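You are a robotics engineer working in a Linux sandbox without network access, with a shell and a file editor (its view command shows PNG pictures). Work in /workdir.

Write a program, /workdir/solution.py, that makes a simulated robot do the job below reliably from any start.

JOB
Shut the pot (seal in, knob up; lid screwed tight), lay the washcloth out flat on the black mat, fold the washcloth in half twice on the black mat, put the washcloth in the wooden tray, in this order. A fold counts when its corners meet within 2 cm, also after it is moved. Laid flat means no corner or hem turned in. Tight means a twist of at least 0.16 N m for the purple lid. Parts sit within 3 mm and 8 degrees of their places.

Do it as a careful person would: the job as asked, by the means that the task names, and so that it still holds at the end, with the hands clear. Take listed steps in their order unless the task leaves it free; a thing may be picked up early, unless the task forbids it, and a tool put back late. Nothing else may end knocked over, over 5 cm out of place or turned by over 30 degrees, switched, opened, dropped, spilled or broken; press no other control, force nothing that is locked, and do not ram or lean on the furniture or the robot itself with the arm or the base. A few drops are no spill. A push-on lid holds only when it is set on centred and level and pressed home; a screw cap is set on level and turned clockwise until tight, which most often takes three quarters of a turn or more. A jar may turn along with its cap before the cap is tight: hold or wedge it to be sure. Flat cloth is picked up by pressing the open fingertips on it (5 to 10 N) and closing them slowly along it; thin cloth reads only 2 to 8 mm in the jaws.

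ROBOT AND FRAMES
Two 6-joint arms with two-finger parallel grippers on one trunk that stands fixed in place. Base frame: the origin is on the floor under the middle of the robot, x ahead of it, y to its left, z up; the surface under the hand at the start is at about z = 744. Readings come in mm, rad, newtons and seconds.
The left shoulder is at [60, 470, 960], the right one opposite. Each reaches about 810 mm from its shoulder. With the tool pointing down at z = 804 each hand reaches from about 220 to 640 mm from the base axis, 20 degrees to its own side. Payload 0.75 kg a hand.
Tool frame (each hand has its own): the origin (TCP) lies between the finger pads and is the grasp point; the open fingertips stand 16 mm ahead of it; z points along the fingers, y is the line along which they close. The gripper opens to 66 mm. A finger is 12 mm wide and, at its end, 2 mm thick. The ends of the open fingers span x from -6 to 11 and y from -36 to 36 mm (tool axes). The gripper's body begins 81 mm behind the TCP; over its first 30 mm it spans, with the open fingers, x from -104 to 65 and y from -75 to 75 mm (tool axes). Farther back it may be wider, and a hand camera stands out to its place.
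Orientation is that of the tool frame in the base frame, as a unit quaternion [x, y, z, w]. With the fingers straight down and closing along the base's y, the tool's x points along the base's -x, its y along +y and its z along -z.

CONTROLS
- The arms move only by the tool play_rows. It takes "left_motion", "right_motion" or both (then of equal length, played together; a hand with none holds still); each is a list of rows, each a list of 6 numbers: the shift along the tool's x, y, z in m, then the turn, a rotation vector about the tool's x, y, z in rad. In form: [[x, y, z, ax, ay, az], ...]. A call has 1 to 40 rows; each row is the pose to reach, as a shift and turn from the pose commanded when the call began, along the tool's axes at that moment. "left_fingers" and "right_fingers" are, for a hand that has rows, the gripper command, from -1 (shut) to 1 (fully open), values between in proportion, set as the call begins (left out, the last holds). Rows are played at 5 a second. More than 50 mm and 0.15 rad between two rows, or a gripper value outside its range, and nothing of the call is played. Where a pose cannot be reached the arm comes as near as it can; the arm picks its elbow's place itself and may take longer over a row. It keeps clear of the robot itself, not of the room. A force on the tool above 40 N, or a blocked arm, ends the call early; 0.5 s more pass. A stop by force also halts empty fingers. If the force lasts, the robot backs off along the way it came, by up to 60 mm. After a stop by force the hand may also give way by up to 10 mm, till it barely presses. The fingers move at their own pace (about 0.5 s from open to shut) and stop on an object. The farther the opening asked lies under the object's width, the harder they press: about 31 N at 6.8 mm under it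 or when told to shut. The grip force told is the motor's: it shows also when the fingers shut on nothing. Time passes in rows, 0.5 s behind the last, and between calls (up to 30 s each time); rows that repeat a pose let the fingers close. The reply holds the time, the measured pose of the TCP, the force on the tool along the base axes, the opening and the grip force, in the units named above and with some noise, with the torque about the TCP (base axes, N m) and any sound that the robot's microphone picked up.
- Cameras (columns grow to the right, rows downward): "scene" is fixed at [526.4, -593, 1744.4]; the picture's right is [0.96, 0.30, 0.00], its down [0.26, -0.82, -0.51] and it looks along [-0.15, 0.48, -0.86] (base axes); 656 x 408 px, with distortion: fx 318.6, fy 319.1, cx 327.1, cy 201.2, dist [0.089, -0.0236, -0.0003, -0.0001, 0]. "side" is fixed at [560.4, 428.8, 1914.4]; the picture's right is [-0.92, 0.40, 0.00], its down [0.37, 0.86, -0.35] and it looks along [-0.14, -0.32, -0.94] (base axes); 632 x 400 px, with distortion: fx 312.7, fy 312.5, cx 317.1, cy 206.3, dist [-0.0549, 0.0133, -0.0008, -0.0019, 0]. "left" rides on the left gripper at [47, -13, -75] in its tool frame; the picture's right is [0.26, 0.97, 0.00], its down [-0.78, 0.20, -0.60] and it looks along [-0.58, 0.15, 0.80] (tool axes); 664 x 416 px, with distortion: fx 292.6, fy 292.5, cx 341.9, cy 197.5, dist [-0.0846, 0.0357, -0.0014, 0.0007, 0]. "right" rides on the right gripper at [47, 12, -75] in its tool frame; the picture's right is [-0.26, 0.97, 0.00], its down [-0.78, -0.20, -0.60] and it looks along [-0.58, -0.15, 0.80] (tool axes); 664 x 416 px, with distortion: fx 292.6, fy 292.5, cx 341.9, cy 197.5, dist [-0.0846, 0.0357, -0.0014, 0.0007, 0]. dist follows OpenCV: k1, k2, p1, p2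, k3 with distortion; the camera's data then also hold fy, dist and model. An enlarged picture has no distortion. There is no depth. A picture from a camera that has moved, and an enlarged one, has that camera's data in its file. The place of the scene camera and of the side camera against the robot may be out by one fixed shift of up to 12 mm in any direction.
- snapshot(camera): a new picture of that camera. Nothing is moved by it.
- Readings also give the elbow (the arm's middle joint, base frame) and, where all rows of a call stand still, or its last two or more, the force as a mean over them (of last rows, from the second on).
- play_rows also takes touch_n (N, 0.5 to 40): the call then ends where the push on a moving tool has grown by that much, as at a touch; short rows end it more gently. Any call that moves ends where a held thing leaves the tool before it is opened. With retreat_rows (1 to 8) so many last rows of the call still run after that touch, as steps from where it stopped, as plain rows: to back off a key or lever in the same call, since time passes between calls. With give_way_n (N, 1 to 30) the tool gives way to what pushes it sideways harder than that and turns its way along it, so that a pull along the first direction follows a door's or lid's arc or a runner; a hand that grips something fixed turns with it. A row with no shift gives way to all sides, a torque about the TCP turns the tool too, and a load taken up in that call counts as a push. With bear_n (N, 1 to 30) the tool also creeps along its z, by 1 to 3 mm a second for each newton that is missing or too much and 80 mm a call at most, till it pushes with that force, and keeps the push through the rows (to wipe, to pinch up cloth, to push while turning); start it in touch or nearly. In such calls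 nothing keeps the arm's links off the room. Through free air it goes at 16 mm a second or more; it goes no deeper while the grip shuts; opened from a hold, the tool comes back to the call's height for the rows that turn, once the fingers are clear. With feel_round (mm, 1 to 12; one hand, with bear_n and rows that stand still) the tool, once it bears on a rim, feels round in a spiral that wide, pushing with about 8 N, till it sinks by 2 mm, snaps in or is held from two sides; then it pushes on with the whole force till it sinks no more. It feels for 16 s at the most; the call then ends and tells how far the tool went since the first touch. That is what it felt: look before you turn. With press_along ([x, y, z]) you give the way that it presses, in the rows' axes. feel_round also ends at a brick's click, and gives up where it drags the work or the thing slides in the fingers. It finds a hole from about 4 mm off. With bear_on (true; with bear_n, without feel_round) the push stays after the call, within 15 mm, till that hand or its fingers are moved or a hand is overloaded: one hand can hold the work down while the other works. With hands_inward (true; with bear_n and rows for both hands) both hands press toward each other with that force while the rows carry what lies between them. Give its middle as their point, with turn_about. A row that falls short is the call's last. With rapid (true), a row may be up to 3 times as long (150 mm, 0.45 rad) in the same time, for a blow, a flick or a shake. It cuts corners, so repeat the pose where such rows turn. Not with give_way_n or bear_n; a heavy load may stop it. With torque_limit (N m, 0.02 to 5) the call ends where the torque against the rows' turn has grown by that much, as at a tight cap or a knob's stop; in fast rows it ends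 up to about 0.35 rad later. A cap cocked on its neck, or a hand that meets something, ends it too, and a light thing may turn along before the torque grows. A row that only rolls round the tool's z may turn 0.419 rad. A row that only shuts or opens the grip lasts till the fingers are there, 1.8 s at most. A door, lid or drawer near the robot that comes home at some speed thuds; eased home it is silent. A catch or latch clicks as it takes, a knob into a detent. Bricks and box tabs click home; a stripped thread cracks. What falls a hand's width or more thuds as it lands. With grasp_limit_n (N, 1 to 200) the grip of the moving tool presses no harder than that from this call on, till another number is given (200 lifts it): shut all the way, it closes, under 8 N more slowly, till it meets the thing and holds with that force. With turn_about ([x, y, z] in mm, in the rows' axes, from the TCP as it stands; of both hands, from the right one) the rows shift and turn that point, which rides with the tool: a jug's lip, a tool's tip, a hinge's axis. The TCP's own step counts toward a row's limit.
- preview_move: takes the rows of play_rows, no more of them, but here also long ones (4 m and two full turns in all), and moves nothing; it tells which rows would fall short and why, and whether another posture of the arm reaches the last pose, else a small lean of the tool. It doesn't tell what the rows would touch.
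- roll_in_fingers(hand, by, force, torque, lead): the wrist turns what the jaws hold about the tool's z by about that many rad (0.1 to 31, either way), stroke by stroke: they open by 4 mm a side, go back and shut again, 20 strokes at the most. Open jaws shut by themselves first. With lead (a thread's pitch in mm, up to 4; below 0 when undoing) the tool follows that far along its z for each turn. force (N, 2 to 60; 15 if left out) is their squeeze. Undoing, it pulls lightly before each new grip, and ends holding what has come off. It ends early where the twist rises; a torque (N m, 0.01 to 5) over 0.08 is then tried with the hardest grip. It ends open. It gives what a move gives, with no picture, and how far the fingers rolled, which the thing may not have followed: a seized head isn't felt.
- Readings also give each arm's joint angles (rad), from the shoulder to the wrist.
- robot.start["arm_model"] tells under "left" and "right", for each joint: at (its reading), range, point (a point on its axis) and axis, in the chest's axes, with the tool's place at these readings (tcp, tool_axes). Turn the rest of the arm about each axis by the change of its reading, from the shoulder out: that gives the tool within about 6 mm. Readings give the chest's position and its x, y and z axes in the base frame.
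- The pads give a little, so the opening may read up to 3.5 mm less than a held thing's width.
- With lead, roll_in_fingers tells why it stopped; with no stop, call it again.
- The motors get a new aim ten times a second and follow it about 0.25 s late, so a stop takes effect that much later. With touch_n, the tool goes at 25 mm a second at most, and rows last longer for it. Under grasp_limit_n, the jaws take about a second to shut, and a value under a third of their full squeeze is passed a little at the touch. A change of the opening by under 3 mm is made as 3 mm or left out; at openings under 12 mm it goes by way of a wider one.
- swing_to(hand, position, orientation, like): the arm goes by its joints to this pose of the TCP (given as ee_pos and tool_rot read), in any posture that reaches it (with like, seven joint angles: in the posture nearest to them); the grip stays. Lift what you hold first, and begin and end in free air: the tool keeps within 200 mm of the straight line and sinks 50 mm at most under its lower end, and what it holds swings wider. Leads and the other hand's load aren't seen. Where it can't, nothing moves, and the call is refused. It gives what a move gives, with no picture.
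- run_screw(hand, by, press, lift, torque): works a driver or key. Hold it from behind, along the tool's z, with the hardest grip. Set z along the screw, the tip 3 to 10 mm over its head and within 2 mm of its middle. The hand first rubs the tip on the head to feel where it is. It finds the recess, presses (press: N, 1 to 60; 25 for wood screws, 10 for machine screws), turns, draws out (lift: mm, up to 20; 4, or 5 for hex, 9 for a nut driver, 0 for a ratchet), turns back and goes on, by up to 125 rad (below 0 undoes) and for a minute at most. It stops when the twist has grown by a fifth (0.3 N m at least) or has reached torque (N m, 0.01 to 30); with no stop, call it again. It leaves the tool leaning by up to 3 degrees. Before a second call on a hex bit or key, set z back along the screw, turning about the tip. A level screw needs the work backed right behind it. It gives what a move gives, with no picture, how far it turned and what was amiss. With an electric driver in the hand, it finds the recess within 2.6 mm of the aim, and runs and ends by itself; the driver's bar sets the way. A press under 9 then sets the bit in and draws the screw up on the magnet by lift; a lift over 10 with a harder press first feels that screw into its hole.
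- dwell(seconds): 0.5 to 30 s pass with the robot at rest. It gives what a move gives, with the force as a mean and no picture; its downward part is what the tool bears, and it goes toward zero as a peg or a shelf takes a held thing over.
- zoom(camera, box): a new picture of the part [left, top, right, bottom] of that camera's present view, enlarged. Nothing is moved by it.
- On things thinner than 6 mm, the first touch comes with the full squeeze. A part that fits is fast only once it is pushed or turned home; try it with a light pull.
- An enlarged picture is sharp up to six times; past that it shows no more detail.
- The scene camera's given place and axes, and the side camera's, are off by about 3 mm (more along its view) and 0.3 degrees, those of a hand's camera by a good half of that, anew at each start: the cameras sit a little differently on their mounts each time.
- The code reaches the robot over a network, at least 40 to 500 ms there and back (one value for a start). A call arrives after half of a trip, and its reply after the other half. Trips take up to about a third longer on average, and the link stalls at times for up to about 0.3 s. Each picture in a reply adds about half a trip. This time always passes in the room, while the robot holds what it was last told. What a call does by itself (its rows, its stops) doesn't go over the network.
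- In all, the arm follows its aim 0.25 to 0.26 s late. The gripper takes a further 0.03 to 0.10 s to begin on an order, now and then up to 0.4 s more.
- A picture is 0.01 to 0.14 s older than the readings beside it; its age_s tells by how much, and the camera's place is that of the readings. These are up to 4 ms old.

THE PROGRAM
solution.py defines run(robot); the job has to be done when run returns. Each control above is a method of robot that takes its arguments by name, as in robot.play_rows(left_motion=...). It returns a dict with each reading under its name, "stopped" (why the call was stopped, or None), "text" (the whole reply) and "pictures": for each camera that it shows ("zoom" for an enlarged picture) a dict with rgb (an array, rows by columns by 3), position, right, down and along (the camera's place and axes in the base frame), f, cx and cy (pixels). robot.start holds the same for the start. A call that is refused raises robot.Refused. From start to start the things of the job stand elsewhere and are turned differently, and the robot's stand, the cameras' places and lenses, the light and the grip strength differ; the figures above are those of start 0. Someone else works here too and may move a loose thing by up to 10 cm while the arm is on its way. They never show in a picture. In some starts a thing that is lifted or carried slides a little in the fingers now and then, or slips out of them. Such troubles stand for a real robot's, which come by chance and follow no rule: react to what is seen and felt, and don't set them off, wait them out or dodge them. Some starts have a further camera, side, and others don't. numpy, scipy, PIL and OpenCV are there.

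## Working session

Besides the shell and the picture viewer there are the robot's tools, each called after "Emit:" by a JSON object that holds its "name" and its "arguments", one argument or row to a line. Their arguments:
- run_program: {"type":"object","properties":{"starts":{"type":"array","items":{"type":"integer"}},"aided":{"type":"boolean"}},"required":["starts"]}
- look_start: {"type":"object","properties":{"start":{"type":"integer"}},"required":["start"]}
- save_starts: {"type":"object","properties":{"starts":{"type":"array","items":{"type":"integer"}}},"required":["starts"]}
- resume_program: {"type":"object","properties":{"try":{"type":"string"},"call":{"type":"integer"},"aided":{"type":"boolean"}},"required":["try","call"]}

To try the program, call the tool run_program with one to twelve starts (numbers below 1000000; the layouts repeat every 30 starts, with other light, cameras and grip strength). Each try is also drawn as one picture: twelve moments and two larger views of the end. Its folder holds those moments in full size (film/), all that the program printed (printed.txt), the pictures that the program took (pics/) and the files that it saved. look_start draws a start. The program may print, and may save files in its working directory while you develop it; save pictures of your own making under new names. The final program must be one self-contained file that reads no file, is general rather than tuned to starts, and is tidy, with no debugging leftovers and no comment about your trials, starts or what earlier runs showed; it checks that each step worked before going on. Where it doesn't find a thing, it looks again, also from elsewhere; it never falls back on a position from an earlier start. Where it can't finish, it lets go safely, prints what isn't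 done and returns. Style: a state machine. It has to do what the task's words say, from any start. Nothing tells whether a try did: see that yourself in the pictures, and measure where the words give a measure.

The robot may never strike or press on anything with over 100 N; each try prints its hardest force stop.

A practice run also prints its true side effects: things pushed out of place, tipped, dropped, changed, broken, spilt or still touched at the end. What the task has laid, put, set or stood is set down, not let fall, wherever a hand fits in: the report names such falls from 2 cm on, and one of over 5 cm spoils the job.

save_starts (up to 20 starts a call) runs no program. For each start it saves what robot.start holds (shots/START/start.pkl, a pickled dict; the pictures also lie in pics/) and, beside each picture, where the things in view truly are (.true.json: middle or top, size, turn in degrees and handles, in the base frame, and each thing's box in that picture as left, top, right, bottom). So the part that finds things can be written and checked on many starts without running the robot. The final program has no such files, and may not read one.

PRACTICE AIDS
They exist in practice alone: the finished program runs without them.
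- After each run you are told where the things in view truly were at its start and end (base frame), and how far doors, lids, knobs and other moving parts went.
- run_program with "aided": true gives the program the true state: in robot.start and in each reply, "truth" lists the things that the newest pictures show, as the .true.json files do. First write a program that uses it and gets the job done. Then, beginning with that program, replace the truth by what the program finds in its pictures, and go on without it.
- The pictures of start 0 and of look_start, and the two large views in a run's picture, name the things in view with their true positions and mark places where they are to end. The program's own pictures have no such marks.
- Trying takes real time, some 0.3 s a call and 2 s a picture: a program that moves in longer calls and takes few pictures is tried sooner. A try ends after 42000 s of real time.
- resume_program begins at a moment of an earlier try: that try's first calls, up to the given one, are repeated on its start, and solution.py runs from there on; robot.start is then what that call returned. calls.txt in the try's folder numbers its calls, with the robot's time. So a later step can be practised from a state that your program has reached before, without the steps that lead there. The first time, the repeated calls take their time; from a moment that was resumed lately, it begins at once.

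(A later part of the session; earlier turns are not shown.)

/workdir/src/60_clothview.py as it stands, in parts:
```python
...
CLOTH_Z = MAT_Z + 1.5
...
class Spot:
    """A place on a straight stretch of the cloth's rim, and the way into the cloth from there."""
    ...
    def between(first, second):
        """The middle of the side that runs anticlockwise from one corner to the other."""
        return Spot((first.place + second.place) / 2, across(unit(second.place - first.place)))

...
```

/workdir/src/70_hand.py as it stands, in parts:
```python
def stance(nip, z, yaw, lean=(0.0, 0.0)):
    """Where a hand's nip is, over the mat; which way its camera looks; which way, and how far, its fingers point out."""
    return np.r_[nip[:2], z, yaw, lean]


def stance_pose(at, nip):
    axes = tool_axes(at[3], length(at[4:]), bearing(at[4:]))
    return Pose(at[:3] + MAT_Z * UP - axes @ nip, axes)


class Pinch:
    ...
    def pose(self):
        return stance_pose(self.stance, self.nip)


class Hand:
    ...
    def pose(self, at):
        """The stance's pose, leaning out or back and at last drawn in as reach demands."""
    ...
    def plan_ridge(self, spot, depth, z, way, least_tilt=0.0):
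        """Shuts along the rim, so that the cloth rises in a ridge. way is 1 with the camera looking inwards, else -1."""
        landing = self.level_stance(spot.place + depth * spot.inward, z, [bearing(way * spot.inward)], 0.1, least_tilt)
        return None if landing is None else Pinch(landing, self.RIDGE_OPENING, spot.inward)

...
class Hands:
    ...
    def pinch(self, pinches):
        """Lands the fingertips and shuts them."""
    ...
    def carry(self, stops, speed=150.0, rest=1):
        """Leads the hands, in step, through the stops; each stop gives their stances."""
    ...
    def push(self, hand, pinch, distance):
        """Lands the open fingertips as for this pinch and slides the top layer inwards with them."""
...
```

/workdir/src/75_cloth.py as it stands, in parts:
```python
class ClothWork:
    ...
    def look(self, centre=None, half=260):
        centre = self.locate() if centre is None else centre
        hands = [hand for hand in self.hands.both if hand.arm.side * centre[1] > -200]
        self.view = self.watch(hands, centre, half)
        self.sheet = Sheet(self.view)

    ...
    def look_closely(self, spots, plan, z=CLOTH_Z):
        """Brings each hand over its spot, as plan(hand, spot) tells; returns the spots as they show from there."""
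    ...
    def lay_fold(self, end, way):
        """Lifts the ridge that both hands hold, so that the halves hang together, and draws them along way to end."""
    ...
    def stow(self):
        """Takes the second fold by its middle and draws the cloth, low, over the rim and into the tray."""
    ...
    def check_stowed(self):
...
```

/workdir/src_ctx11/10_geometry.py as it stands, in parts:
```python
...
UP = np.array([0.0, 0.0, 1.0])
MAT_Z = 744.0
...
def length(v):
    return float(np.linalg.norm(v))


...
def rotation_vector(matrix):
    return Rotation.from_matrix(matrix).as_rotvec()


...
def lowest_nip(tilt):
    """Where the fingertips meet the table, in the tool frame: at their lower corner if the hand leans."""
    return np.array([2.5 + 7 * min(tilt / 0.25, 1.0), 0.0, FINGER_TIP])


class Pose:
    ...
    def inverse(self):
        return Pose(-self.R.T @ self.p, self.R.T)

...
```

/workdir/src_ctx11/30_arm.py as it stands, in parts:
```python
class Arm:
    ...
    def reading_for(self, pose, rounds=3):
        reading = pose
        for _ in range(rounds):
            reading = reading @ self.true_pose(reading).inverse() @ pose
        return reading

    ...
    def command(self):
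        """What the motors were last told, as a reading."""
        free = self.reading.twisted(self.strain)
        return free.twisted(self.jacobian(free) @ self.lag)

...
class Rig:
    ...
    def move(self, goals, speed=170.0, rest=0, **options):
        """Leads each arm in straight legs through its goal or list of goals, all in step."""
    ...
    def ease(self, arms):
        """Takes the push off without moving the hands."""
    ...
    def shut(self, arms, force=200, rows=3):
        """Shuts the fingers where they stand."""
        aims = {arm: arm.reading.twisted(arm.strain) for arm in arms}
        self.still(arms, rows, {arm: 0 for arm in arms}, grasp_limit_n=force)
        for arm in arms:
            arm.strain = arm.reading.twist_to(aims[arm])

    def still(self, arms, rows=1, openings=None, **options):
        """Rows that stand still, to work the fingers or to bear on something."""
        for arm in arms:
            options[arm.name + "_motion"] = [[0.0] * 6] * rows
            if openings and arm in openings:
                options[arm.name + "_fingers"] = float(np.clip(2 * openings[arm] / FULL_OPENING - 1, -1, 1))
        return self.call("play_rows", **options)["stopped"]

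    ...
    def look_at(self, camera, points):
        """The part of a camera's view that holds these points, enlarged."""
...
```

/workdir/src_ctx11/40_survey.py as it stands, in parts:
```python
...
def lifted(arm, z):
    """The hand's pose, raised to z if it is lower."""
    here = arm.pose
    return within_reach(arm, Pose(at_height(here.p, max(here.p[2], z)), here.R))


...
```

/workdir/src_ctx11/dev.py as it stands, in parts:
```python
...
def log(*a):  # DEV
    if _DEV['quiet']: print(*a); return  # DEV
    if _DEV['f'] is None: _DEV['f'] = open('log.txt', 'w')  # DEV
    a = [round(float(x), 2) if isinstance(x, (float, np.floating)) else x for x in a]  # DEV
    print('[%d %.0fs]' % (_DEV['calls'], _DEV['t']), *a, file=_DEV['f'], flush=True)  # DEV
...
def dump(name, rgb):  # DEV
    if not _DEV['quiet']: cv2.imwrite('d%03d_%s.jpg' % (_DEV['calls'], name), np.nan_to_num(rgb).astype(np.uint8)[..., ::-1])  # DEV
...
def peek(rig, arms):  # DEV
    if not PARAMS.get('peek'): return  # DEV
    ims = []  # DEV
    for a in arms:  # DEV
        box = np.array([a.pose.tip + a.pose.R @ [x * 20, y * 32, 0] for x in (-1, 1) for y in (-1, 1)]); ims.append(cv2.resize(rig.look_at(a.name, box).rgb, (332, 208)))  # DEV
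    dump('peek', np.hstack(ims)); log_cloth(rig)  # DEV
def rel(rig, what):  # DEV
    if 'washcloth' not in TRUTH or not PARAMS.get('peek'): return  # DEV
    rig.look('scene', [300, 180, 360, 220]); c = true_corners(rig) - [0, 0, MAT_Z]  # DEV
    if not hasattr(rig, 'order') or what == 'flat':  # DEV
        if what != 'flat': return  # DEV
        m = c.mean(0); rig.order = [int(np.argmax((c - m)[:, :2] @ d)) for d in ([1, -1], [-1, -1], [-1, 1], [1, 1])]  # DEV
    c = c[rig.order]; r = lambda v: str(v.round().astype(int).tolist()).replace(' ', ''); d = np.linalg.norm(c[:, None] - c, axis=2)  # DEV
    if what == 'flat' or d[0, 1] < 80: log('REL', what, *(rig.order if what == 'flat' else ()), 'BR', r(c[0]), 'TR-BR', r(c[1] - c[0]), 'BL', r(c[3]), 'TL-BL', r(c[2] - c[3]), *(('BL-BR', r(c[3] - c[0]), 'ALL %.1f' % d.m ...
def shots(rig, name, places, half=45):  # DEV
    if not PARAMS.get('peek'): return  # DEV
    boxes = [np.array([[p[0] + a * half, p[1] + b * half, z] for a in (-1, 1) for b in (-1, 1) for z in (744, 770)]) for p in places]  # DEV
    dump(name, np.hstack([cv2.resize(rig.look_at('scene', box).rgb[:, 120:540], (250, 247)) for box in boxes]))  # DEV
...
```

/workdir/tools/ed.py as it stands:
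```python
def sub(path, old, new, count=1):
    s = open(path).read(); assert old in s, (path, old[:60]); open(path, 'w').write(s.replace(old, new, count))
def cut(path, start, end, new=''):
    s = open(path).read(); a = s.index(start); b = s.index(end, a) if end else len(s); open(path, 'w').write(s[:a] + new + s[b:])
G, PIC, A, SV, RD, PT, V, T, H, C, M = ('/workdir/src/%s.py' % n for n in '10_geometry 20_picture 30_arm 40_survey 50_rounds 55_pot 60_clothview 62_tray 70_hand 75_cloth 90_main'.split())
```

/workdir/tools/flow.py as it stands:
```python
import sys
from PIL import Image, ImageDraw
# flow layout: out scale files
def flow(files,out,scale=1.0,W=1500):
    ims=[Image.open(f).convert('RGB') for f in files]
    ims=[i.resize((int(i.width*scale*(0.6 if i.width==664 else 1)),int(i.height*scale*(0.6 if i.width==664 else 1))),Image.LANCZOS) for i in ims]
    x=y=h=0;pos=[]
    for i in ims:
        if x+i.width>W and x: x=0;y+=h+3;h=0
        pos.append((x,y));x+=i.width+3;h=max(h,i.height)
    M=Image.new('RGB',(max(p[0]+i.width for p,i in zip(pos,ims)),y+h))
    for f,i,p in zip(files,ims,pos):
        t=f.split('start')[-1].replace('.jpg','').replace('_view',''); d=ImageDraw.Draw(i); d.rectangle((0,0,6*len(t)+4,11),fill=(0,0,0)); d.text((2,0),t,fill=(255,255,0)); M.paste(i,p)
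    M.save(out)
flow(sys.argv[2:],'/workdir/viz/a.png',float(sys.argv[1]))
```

```bash
cd /workdir; cat src/10_geometry.py | sed -n 1,111p | grep -n "def tool_axes" -A12; grep -n "def lowest_nip" -A8 src/10_geometry.py; cat > exp/pv.py <<'E'
def experiment(job):
    rig = job.rig; c = job.cloth; L, R = c.left, c.right
    def P(x, y, z, yaw, lx, ly): return stance_pose(stance([x, y], z, np.radians(yaw), np.radians([lx, ly])), lowest_nip(0))
    rig.move({L.arm: [lifted(L.arm, 900), P(500, 160, 100, 0, 10, -10)], R.arm: [lifted(R.arm, 900), P(340, -80, 100, 0, 20, 10)]})
    def row(arm, pose):
        r = arm.command.inverse() @ arm.reading_for(pose); return np.r_[r.p / 1000, rotation_vector(r.R)].tolist()
    first = True
    for x, z, yl, tl, rl, yr, tr, rr in [(490, 5, 0, 9, 0, 0, 29, 0), (490, 175, 0, 9, 0, 0, 29, 0), (490, 5, 0, 9, 0, 0, 40, 0), (490, 5, 0, 0, 0, 0, 40, 0),
            (490, 20, 0, 9, 15, 0, 29, 15), (490, 20, 0, 9, 25, 0, 29, 0), (490, 20, 0, 9, 0, 0, 29, 25), (490, 20, 0, 9, 25, 0, 29, 25), (490, 20, 0, 0, 25, 0, 29, 25),
            (490, 20, 0, -10, 30, 0, 29, 15), (490, 20, 0, 0, 30, 0, 20, 30), (490, 175, 0, 0, 25, 0, 29, 25), (490, 175, 0, 0, 30, 0, 15, 30), (490, 20, 0, 0, 25, 0, 40, 15),
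            (490, 5, 0, 9, 0, 150, 15, 0), (490, 20, 0, 0, 25, 150, 0, 25), (490, 20, -150, 0, 25, 150, 0, 25), (490, 20, -30, 0, 25, 30, 25, 25), (490, 20, 30, 0, 25, -30, 25, 25),
            (530, 5, 0, 20, 0, 0, 42, 0), (530, 20, 0, 10, 30, 0, 35, 20), (530, 20, 0, 5, 35, 0, 30, 30)]:
        seps = list(range(200, 50, -10))
        rowsL = [row(L.arm, P(x, 45, z, yl, tl, -rl))] * (len(seps) + 1)
        rowsR = [row(R.arm, P(x - 200, -60, z + 30, yr, tr, rr))] + [row(R.arm, P(x - s, 45, z, yr, tr, rr)) for s in seps]
        try:
            r = rig.robot.preview_move(left_motion=rowsL, right_motion=rowsR)
            log('PV', (x, z, yl, tl, rl, yr, tr, rr), r['text'][:1500 if first else 420].replace('\n', ' | ')); first = False
        except Exception as e: log('PV', (x, z, yl, tl, rl, yr, tr, rr), 'refused', str(e)[:200])
E
./mk 'skip_pot=1' exp/pv.py
```

```text
66:def tool_axes(yaw, tilt=0.0, towards=None):
67-    """Fingers down, the camera looking along yaw; the tips then swung out by tilt."""
68-    towards = yaw if towards is None else towards
69-    swing = turn(tilt * np.array([np.sin(towards), -np.cos(towards), 0.0]))
70-    return swing @ turn(yaw * UP) @ np.diag([-1.0, 1.0, -1.0])
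71-
72-
73-def tilt_of(axes):
74-    return float(np.arccos(np.clip(-axes[2, 2], -1, 1)))
75-
76-
77-def lowest_nip(tilt):
78-    """Where the fingertips meet the table, in the tool frame: at their lower corner if the hand leans."""
77:def lowest_nip(tilt):
78-    """Where the fingertips meet the table, in the tool frame: at their lower corner if the hand leans."""
79-    return np.array([2.5 + 7 * min(tilt / 0.25, 1.0), 0.0, FINGER_TIP])
80-
81-
82-class Pose:
83-    def __init__(self, p, R):
84-        self.p = np.array(p, float)
85-        self.R = np.array(R, float)
```

Emit:
{"name": "resume_program", "arguments": {
  "try": "099_start6",
  "call": 21,
  "aided": true
}}

```text
start 6: the program ran to its end; ended at 31 s after 23 calls; force stops 0; side effects: none; picture: runs/101_start6/film.png
truly, at the start (base frame, mm): body butter pot middle [339.0, 287.0, 766.0], turned 37.0 degrees; white seal middle [325.0, 370.0, 746.0], turned 32.0 degrees; purple lid middle [331.0, 462.0, 750.0], turned 60.0 degrees; washcloth middle [572.0, 396.0, 761.0], its own corners [[605.0, 395.0, 743.0], [622.0, 312.0, 747.0], [533.0, 378.0, 741.0], [511.0, 536.0, 752.0]], 26% lying open; black mat top [490.0, 0.0, 744.0], turned -90.0 degrees; cloth tray top [465.0, -400.0, 746.0], turned -85.0 degrees
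truly, at the end (base frame, mm): body butter pot middle [339.0, 287.0, 766.0], turned 37.0 degrees; white seal middle [325.0, 370.0, 746.0], turned 32.0 degrees; purple lid middle [331.0, 462.0, 750.0], turned 60.0 degrees; washcloth middle [572.0, 396.0, 761.0], its own corners [[605.0, 395.0, 743.0], [622.0, 312.0, 747.0], [533.0, 378.0, 741.0], [511.0, 536.0, 752.0]], 26% lying open; black mat top [490.0, 0.0, 744.0], turned -90.0 degrees; cloth tray top [465.0, -400.0, 746.0], turned -85.0 degrees; wooden tray middle [465.0, -400.0, 754.0], turned -85.0 degrees
```

```bash
cd /workdir; cut -c1-420 runs/101_start6/log.txt | head -30
```

```text
[21 24s] resumed (np.float64(0.10000000000002274), '/workdir/runs/099_start6/ck_021_find_cloth.pkl')
[22 27s] PV (490, 5, 0, 9, 0, 0, 29, 0) right hand would fall short: row 2, 15, 16 (row 2: the arm would meet the robot's body; short by 60.0 mm and 0.0 rad; another posture of the arm reaches the last pose)
[22 27s] PV (490, 175, 0, 9, 0, 0, 29, 0) right hand would fall short: row 7, 8, 9, 10, 11, 12, 13, 14, 15, 16 (row 7: the arm would meet the other arm; short by 9.0 mm and 0.0 rad; no clear posture reaches the last pose from here; it does with the tool turned by [0.157, -0.192, 0.105] rad about the base axes)
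[22 27s] PV (490, 5, 0, 9, 0, 0, 40, 0) right hand would fall short: row 1, 2, 3 (row 1: the arm would meet the robot's body; short by 13.0 mm and 0.052 rad; another posture of the arm reaches the last pose)
[22 27s] PV (490, 5, 0, 0, 0, 0, 40, 0) right hand would fall short: row 1, 2, 3 (row 1: the arm would meet the robot's body; short by 13.0 mm and 0.052 rad; another posture of the arm reaches the last pose)
[22 27s] PV (490, 20, 0, 9, 15, 0, 29, 15) right hand would fall short: row 2, 3, 16 (row 2: the arm would meet the robot's body; short by 34.0 mm and 0.0 rad; another posture of the arm reaches the last pose)
[22 27s] PV (490, 20, 0, 9, 25, 0, 29, 0) right hand would fall short: row 2, 16 (row 2: the arm would meet the robot's body; short by 15.0 mm and 0.0 rad; another posture of the arm reaches the last pose)
[22 27s] PV (490, 20, 0, 9, 0, 0, 29, 25) right hand would fall short: row 2, 3, 4, 15, 16 (row 2: the arm would meet the robot's body; short by 55.0 mm and 0.0 rad; another posture of the arm reaches the last pose)
[22 27s] PV (490, 20, 0, 9, 25, 0, 29, 25) right hand would fall short: row 2, 3, 4 (row 2: the arm would meet the robot's body; short by 55.0 mm and 0.0 rad; another posture of the arm reaches the last pose)
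[22 27s] PV (490, 20, 0, 0, 25, 0, 29, 25) right hand would fall short: row 2, 3, 4 (row 2: the arm would meet the robot's body; short by 55.0 mm and 0.0 rad; another posture of the arm reaches the last pose)
[22 27s] PV (490, 20, 0, -10, 30, 0, 29, 15) right hand would fall short: row 2 (row 2: the arm would meet the robot's body; short by 35.0 mm and 0.0 rad; another posture of the arm reaches the last pose)
[22 27s] PV (490, 20, 0, 0, 30, 0, 20, 30) right hand would fall short: row 1 (row 1: the arm can't take that pose from this posture; short by 5.0 mm and 0.017 rad; another posture of the arm reaches the last pose)
[22 27s] PV (490, 175, 0, 0, 25, 0, 29, 25) every row is in reach
[22 27s] PV (490, 175, 0, 0, 30, 0, 15, 30) every row is in reach
[22 27s] PV (490, 20, 0, 0, 25, 0, 40, 15) right hand would fall short: row 1, 2, 3, 4, 5, 6, 7, 8, 9, 10, 11, 12 (row 1: the arm would meet the robot's body; short by 3.0 mm and 0.017 rad; another posture of the arm reaches the last pose)
[22 27s] PV (490, 5, 0, 9, 0, 150, 15, 0) right hand would fall short: row 14, 15, 16 (row 14: joint 2 at its end (1 is at the shoulder); short by 6.0 mm and 0.0 rad; no clear posture reaches the last pose from here; it does with the tool turned by [0.209, -0.122, 0.087] rad about the base axes)
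[22 27s] PV (490, 20, 0, 0, 25, 150, 0, 25) every row is in reach
[22 27s] PV (490, 20, -150, 0, 25, 150, 0, 25) right hand would fall short: row 12, 13, 14, 15, 16 (row 12: the arm would meet the other arm; short by 6.0 mm and 0.0 rad; another posture of the arm reaches the last pose)
[22 27s] PV (490, 20, -30, 0, 25, 30, 25, 25) every row is in reach
[22 27s] PV (490, 20, 30, 0, 25, -30, 25, 25) every row is in reach
[22 27s] PV (530, 5, 0, 20, 0, 0, 42, 0) right hand would fall short: row 9, 10, 11, 12, 13, 14, 15, 16 (row 9: the arm would meet the other arm; short by 4.0 mm and 0.0 rad; no clear posture reaches the last pose from here; it does with the tool turned by [0.175, 0.0, 0.192] rad about the base axes)
[22 27s] PV (530, 20, 0, 10, 30, 0, 35, 20) every row is in reach
[22 27s] PV (530, 20, 0, 5, 35, 0, 30, 30) every row is in reach
[22 27s] real seconds 25.0
```

```bash
cd /workdir
cat > exp/n1.py <<'E'
F = dict(push=20, tent=32, inward=26, zg=18, light=2, pull=22, roll=0.4, w=44, stow=0)
def snap(rig, name, centre, half=110):
    box = np.array([[centre[0] + a * half, centre[1] + b * half * .6, z] for a in (-1, 1) for b in (-1, 1) for z in (744, 800)])
    dump(name, rig.look_at('scene', box).rgb); rel(rig, name)
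def experiment(job):
    self = job.cloth; rig = job.rig; hands = self.hands
    def plan(hand, spot):
        if hand is left:
            return hand.plan_ridge(spot, self.BARE_DEPTH, 3, -1, 0.15)
        return hand.plan_ridge(spot, 7, 3, 1, length(pushing.stance[4:]) + self.LEAN_APART)
    sheet, left, right = self.sheet, self.left, self.right
    rel(rig, 'start')
    spots = self.look_closely({left: Spot.between(sheet.far_right, sheet.far_left)}, plan, CLOTH_Z + 2)
    pushing = left.plan_ridge(spots[left], 12, 3, -1, 0.15)
    hands.push(left, pushing, F['push'])
    spots[right] = Spot.between(sheet.near_left, sheet.near_right)
    spots = self.look_closely(spots, plan, CLOTH_Z + 1)
    rel(rig, "pushed")
    hands.pinch({hand: plan(hand, spot) for hand, spot in spots.items()})
    rel(rig, "pinched")
    mid = (left.stance[:2] + right.stance[:2]) / 2
    hands.carry([{left: left.stance + [0, 0, F['tent'], 0, 0, 0], right: right.stance + [0, 0, F['tent'], 0, 0, F['roll']]}], 60, rest=2)
    snap(rig, 'tent', mid)
    inward = spots[left].inward; arm = left.arm; first = left.stance.copy()
    rig.still([arm], 3, {arm: F['w']})
    at = first.copy(); at[2] = F['zg']; at[:2] += F['inward'] * inward
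    down = first.copy(); down[2] = F['zg']
    rig.move({arm: [left.pose(down), left.pose(at)]}, speed=50, rest=2)
    snap(rig, 'open', mid); peek(rig, [arm])
    if F['light'] < 0: rig.still([arm], 4, {arm: -F['light']})
    else: rig.shut([arm], F['light'], 6)
    log('light', arm.opening, rig.reply['left_gripper_force'], left.place - MAT_Z * UP - at[:3]); snap(rig, 'light', mid); peek(rig, [arm])
    out = at.copy(); out[:2] -= F['pull'] * inward; out[2] = (F['zg'] + F['tent']) / 2
    rig.move({arm: left.pose(out)}, speed=25, rest=2)
    log('pulled', arm.opening, left.place - MAT_Z * UP - out[:3], right.place - MAT_Z * UP - right.stance[:3]); snap(rig, 'pulled', mid)
    rig.shut([arm], 30); left.stance = np.r_[left.place - MAT_Z * UP, out[3:]]
    log('gripped', arm.opening); peek(rig, [arm])
    hands.carry([{left: left.stance + [0, 0, 10, 0, 0, -F['roll']], right: right.stance + [0, 0, left.stance[2] + 10 - right.stance[2], 0, 0, 0]}], 80)
    end = np.array([sheet.middle[0], -25.0])
    self.lay_fold(end, self.RIGHTWARDS)
    self.look(end - 60 * self.RIGHTWARDS, 150)
    rel(rig, "fold2"); shots(rig, "fold2", self.sheet.places)
    if F['stow']: self.stow(); self.check_stowed()
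E
./mk 'skip_pot=1,peek=1' exp/n1.py
```

```text
(no output)
```

Emit:
{"name": "resume_program", "arguments": {
  "try": "099_start6",
  "call": 103,
  "aided": true
}}

```text
start 6: the program ran to its end; ended at 229 s after 50 calls; force stops 0; side effects: none; picture: runs/102_start6/film.png
truly, at the start (base frame, mm): body butter pot middle [339.0, 287.0, 766.0], turned 37.0 degrees; white seal middle [325.0, 370.0, 746.0], turned 32.0 degrees; purple lid middle [331.0, 462.0, 750.0], turned 60.0 degrees; washcloth middle [572.0, 396.0, 761.0], its own corners [[605.0, 395.0, 743.0], [622.0, 312.0, 747.0], [533.0, 378.0, 741.0], [511.0, 536.0, 752.0]], 26% lying open; black mat top [490.0, 0.0, 744.0], turned -90.0 degrees; cloth tray top [465.0, -400.0, 746.0], turned -85.0 degrees
truly, at the end (base frame, mm): body butter pot middle [339.0, 287.0, 766.0], turned 37.0 degrees; white seal middle [325.0, 370.0, 746.0], turned 32.0 degrees; purple lid middle [331.0, 462.0, 750.0], turned 60.0 degrees; washcloth middle [379.0, 58.0, 756.0], its own corners [[500.0, 89.0, 748.0], [336.0, 74.0, 745.0], [306.0, 93.0, 747.0], [490.0, 86.0, 758.0]], 34% lying open; black mat top [490.0, 0.0, 744.0], turned -90.0 degrees; cloth tray top [465.0, -400.0, 746.0], turned -85.0 degrees
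```

```bash
cd /workdir; W=170 X='cloth' ./lg 102; d=runs/102_start6; python3 tools/flow.py 0.9 $d/d*_{peek,tent,open,light,pulled,hang}.jpg
```

```text
== runs/102_start6/
[103 166s] resumed (np.float64(0.30000000000001137), '/workdir/runs/099_start6/ck_103_fold_twice.pkl')
[104 166s] REL start BR [480,-105,2] TR-BR [-3,3,-1] BL [472,187,15] TL-BL [-1,5,-14]
[106 170s]   close look left [477.8  45.7] [4.3 0.1] err [  10. -141.]
[109 176s]   slid [-17.9   2.6  -0.1] [ 8.1 -6.2  3.5]
[112 181s]   close look left [482.1  45.8] [-4.6 -0.1] err [  10.4 -141.1]
[113 181s]   close look right [335.8  44.5] [ 1.2 -0. ] err [-130.1 -142.3]
[114 181s] REL pushed BR [481,-98,2] TR-BR [-4,-4,-1] BL [467,187,14] TL-BL [4,5,-13]
[116 186s]   landed left [474.1  45.7   3. ] off [ 0.6 -1.8  0.2] yaw 0.66 lean [8.6 0.1] roll -8.64 [ 3.2 -4.  11.9]
[116 186s]   landed right [344.   44.4   3. ] off [1.3 1.  0.7] yaw -0.45 lean [28.6 -0.2] roll 27.7 [ 2.5  5.4 10.4]
[117 192s]   shut left 2.6 moved [1.3 0.5 0. ] roll -8.41 [ 0.1  0.2 12.7]
[117 192s]   shut right 8.4 moved [0.9 0.6 0.6] roll 27.6 [ 2.1  5.5 10.9]
[120 192s] REL pinched BR [481,-82,2] TR-BR [-8,-20,-1] BL [464,172,14] TL-BL [3,20,-13]
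[121 195s]   carried left 2.4 [474.6  47.5  27.8] off [-0.8  1.3 -7.2] yaw 0.66 tilt 8.29
[121 195s]   carried right 2.0 [343.9  43.3  30.7] off [-1.1 -1.7 -4.9] yaw -0.45 tilt 35.99
[123 195s] REL tent BR [480,-79,2] TR-BR [-8,-21,-1] BL [463,169,15] TL-BL [3,22,-14]
[127 199s] REL open BR [480,-79,2] TR-BR [-8,-21,-1] BL [462,169,15] TL-BL [3,21,-14]
[129 204s] light 2.9 3.6 [-1.5 -0.5 -0.3]
[131 204s] REL light BR [486,-67,1] TR-BR [-14,-33,0] BL [471,156,14] TL-BL [-6,34,-13]
[133 207s] pulled 2.9 [-7.8 -8.1  4.2] [ 6.9 -5.8 -2.5]
[135 207s] REL pulled BR [494,-72,1] TR-BR [-22,-28,0] BL [490,144,12] TL-BL [-25,46,-11]
[136 209s] gripped 2.4
[138 211s]   carried left 2.4 [462.6  38.5  33.6] off [-1.2  0.9 -5.7] yaw 0.66 tilt 23.86
[138 211s]   carried right 2.0 [350.5  43.3  38.4] off [ 5.6 -1.7 -1. ] yaw -0.45 tilt 36.96
[139 216s]   carried left 2.4 [464.3 170.9 177.8] off [-2.   0.9  2.8] yaw 4.21 tilt 24.97
[139 216s]   carried right 2.0 [355.3 167.  177.7] off [ 8.  -3.   2.7] yaw 3.09 tilt 50.41
[142 220s]   carried left 2.4 [461.5 -29.1  12.6] off [-4.8 -4.1 -1.4] yaw 4.21 tilt 23.69
[142 220s]   carried right 2.2 [348.5 -21.5  15. ] off [1.2 3.5 1. ] yaw 3.09 tilt 33.85
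[148 227s] sheet [400.9  34.6] sides [208.4 148.7 154.5 149.5] fill 1.046 gaps [ 3.8 25.   6.9  4.7] shown 1.0 turn -18.03 scores [0.8, 0.0, 0.0, -0.0]
[153 227s] real seconds 575.75
```

View /workdir/viz/a.png

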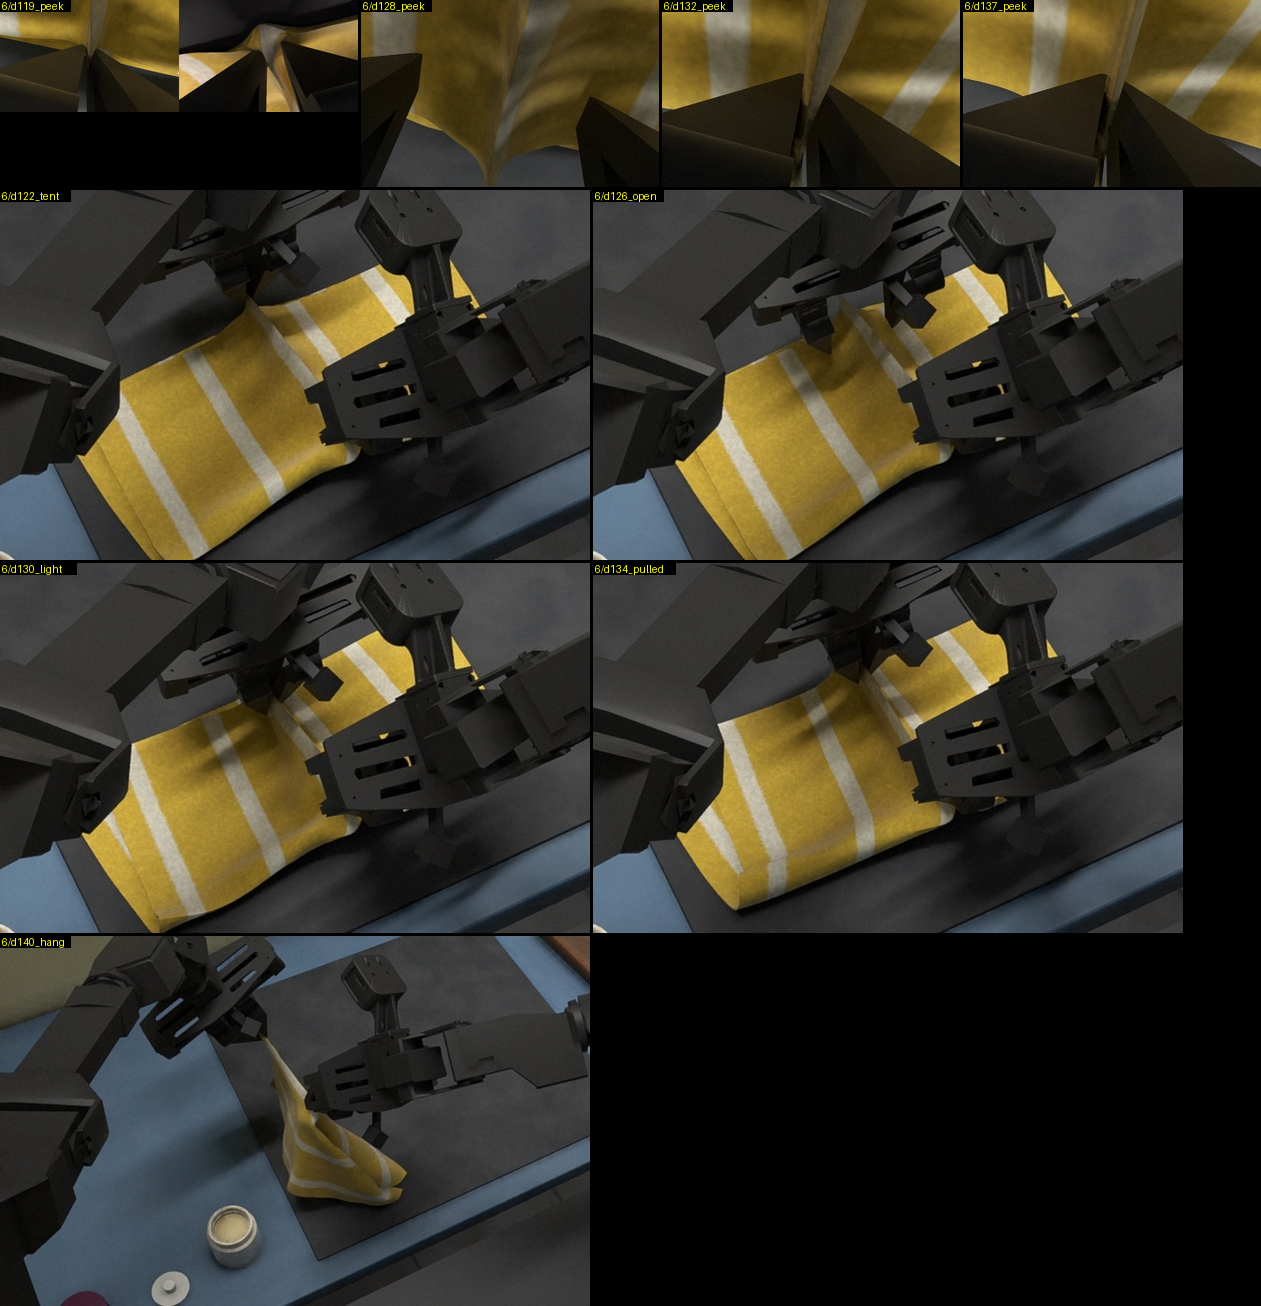

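```bash
cd /workdir; ls runs/102_start6 | tr '\n' ' '; python3 tools/flow.py 1.6 runs/102_start6/d106_view.jpg runs/102_start6/d112_view.jpg runs/099_start6/d114_pushed.jpg runs/099_start0/d159_pushed.jpg runs/099_start5/d113_pushed.jpg runs/099_start0/d15[07]_view.jpg runs/099_start5/d1{04,11}_view.jpg runs/099_start24/d{124,131,285,293}_view.jpg
```

```text
calls.txt d106_view.jpg d112_view.jpg d113_view.jpg d119_peek.jpg d122_tent.jpg d126_open.jpg d128_peek.jpg d130_light.jpg d132_peek.jpg d134_pulled.jpg d137_peek.jpg d140_hang.jpg d148_view.jpg d153_fold2.jpg film film.png lags.pkl log.txt pics pics.pkl printed.txt solution.py 
```

View /workdir/viz/a.png

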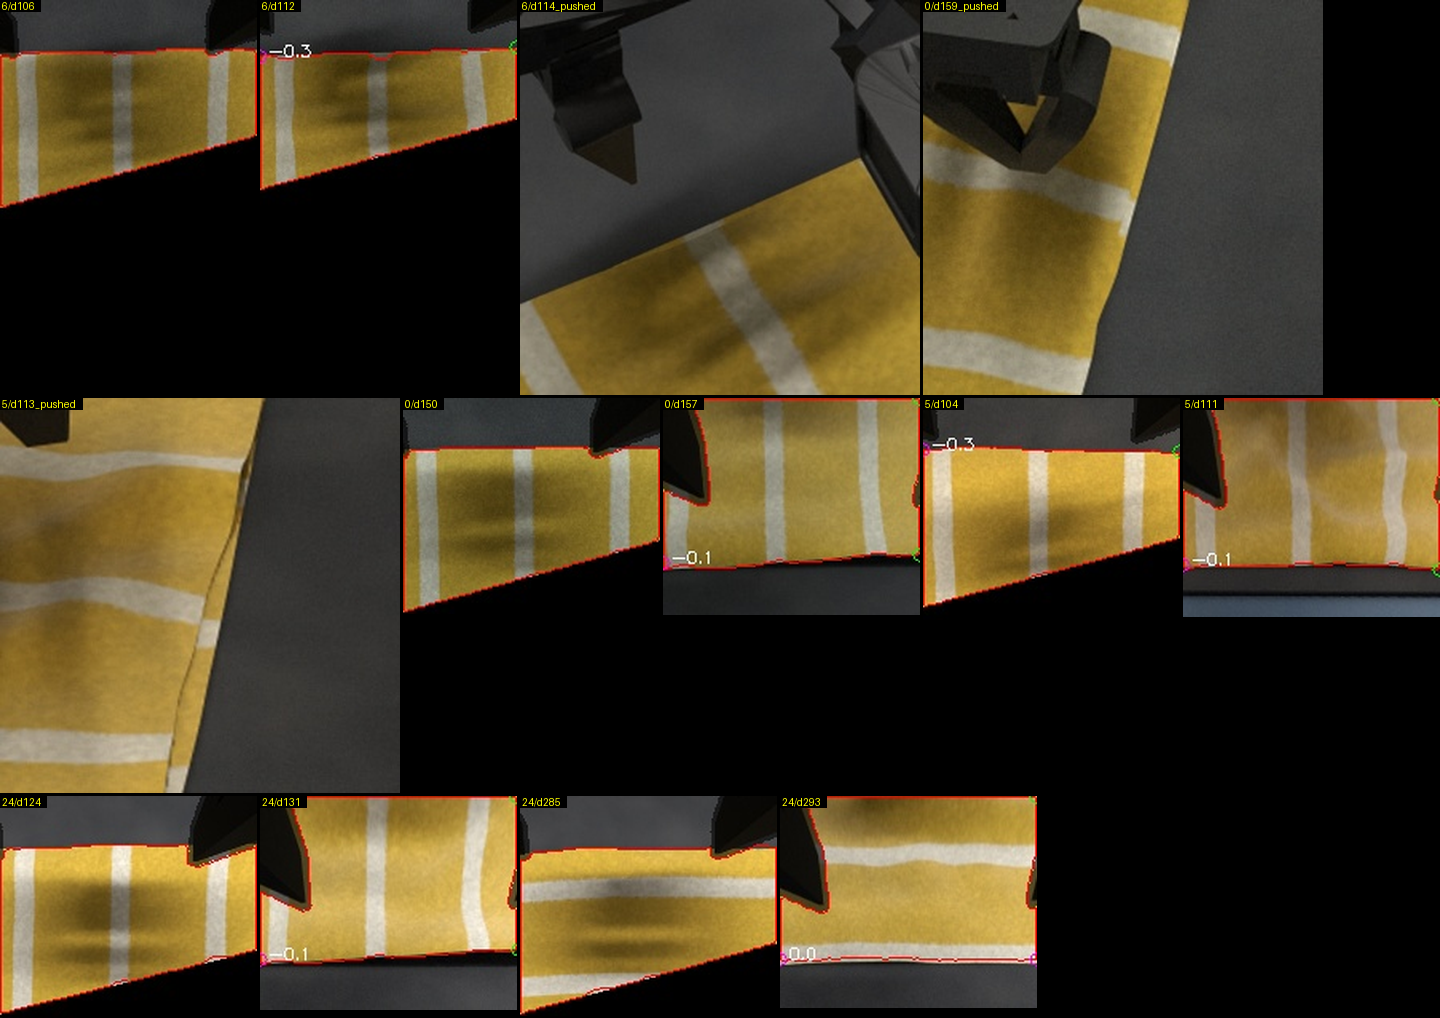

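```bash
cd /workdir
python3 - <<'E'
import sys; sys.path.insert(0,'tools')
from ed import *
f='exp/n1.py'
sub(f,"F = dict(push=20, tent=32, inward=26, zg=18, light=2, pull=22, roll=0.4, w=44, stow=0)","F = dict(push=30, tent=62, inward=34, zg=32, light=1, pull=26, roll=0.4, w=40, stow=0, rd=3, regrip=0)")
sub(f,"hand.plan_ridge(spot, 7, 3, 1,","hand.plan_ridge(spot, F['rd'], 3, 1,")
sub(f,"    rig.still([arm], 3, {arm: F['w']})\n","""    if F['regrip']:
        r = right.arm; rig.still([r], 3, {r: F['w']}); at = right.stance.copy(); at[2] = F['zg']; at[0] += F['regrip'] - F['rd']; at[4] = 0.25
        rig.move({r: right.pose(at)}, speed=50, rest=2); peek(rig, [r]); rig.shut([r], 30); right.stance = np.r_[right.place - MAT_Z * UP, at[3:]]; log('regrip', r.opening); peek(rig, [r])
    rig.still([arm], 3, {arm: F['w']})
""")
sub(f,"out[2] = (F['zg'] + F['tent']) / 2","out[2] = F['zg'] + 5")
sub(f,"rig.move({arm: left.pose(out)}, speed=25, rest=2)","rig.move({arm: left.pose(out)}, speed=25, rest=2, touching=True)")
sub(f,"    rig.shut([arm], 30); left.stance","    rig.ease([arm]); rig.shut([arm], 30); left.stance")
sub(f,"left.stance + [0, 0, 10, 0, 0, -F['roll']], right: right.stance + [0, 0, left.stance[2] + 10 - right.stance[2], 0, 0, 0]}]","left.stance + [0, 0, 25, 0, 0, -F['roll']], right: right.stance + [0, 0, left.stance[2] + 25 - right.stance[2], 0, 0, 0]}]")
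E
echo "['103', dict(), dict(regrip=14)]" > queue.txt; ./mk 'skip_pot=1,peek=1,queue=1' exp/n1.py
```

```text
(no output)
```

Emit:
{"name": "resume_program", "arguments": {
  "try": "099_start6",
  "call": 103,
  "aided": true
}}

```text
start 6: the program ran to its end; ended at 233 s after 52 calls; force stops 0; side effects: none; picture: runs/103_start6/film.png
truly, at the start (base frame, mm): body butter pot middle [339.0, 287.0, 766.0], turned 37.0 degrees; white seal middle [325.0, 370.0, 746.0], turned 32.0 degrees; purple lid middle [331.0, 462.0, 750.0], turned 60.0 degrees; washcloth middle [572.0, 396.0, 761.0], its own corners [[605.0, 395.0, 743.0], [622.0, 312.0, 747.0], [533.0, 378.0, 741.0], [511.0, 536.0, 752.0]], 26% lying open; black mat top [490.0, 0.0, 744.0], turned -90.0 degrees; cloth tray top [465.0, -400.0, 746.0], turned -85.0 degrees
truly, at the end (base frame, mm): body butter pot middle [339.0, 287.0, 766.0], turned 37.0 degrees; white seal middle [325.0, 370.0, 746.0], turned 32.0 degrees; purple lid middle [331.0, 462.0, 750.0], turned 60.0 degrees; washcloth middle [426.0, 29.0, 749.0], its own corners [[503.0, 71.0, 745.0], [502.0, 94.0, 745.0], [507.0, 90.0, 745.0], [498.0, 73.0, 762.0]], 26% lying open; black mat top [490.0, 0.0, 744.0], turned -90.0 degrees; cloth tray top [465.0, -400.0, 746.0], turned -85.0 degrees
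```

```bash
cd /workdir; W=170 X='cloth\|landed\|close look' ./lg 103; d=runs/103_start6; python3 tools/flow.py 0.8 $d/d*_{peek,tent,open,light,pulled,hang}.jpg
```

```text
== runs/103_start6/
[103 166s] resumed (np.float64(0.30000000000001137), '/workdir/runs/099_start6/ck_103_fold_twice.pkl')
[103 166s] VAR 0 {}
[104 166s] REL start BR [480,-105,2] TR-BR [-3,3,-1] BL [472,187,15] TL-BL [-1,5,-14]
[109 176s]   slid [-25.6   2.4  -0.2] [ 8.  -5.7  3.6]
[110 177s]   slid [-31.3   2.   -0.5] [ 7.6 -6.   2.9]
[115 182s] REL pushed BR [481,-94,2] TR-BR [-4,-8,-1] BL [467,185,12] TL-BL [4,7,-11]
[118 194s]   shut left 3.3 moved [ 1.2  0.1 -0.8] roll -8.76 [ 2.1 -1.7 11.1]
[118 194s]   shut right 2.4 moved [-0.6  1.6  0.6] roll 27.59 [-0.2  0.7 11.8]
[121 194s] REL pinched BR [479,-84,3] TR-BR [0,-2,-2] BL [460,170,14] TL-BL [13,8,-13]
[122 197s]   carried left 2.6 [474.8  46.7  55.8] off [-1.   1.  -8.5] yaw 0.66 tilt 8.25
[122 197s]   carried right 2.0 [337.   45.   59.7] off [-0.1 -1.  -5.8] yaw -0.45 tilt 35.84
[124 197s] REL tent BR [479,-65,3] TR-BR [2,-4,-2] BL [461,153,14] TL-BL [14,10,-13]
[128 201s] REL open BR [478,-59,3] TR-BR [3,-7,-2] BL [459,144,14] TL-BL [15,14,-13]
[130 206s] light 4.4 3.2 [-0.2  0.5 -1.3]
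[132 206s] REL light BR [478,-48,3] TR-BR [3,-15,-2] BL [461,134,14] TL-BL [13,24,-13]
[134 209s] pulled 4.4 [-8.4 -7.2  4.3] [ 7.5 -5.6 -3.7]
[136 209s] REL pulled BR [482,-55,3] TR-BR [1,-15,-2] BL [473,128,14] TL-BL [9,24,-13]
[138 212s] gripped 3.5
[140 214s]   carried left 3.5 [453.1  35.9  64.7] off [-3.9 -1.2 -2.2] yaw 0.66 tilt 24.24
[140 214s]   carried right 2.0 [339.6  45.9  64.9] off [ 2.5 -0.2 -2. ] yaw -0.45 tilt 36.97
[141 220s]   carried left 3.5 [464.8 170.1 178.2] off [-2.1  0.1  3.2] yaw 4.91 tilt 25.11
[141 220s]   carried right 2.0 [350.8 167.8 177.7] off [ 4.1 -2.2  2.7] yaw 3.79 tilt 50.73
[143 220s] REL hang BR [500,155,68] TR-BR [-2,13,-19] BL [482,197,77] TL-BL [17,-21,-25] BL-BR [-18,42,9] ALL 46.6 xy 45.7
[144 225s]   carried left 3.5 [466.2 -26.5  15.9] off [-0.7 -1.5  1.9] yaw 4.91 tilt 23.88
[144 225s]   carried right 2.0 [347.6 -22.2  16.2] off [0.9 2.8 2.2] yaw 3.79 tilt 33.79
[150 231s] sheet [431.   26.9] sides [150.3 134.  140.6 143.6] fill 1.057 gaps [3.9 5.7 2.1 0.9] shown 1.0 turn -8.36 scores [0.8, 0.6, -0.1, -0.1]
[151 231s] REL fold2 BR [507,62,1] TR-BR [-1,23,0] BL [502,64,18] TL-BL [9,17,-17] BL-BR [-5,2,17] ALL 27.3 xy 23.0
[155 231s] real seconds 201.54
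```

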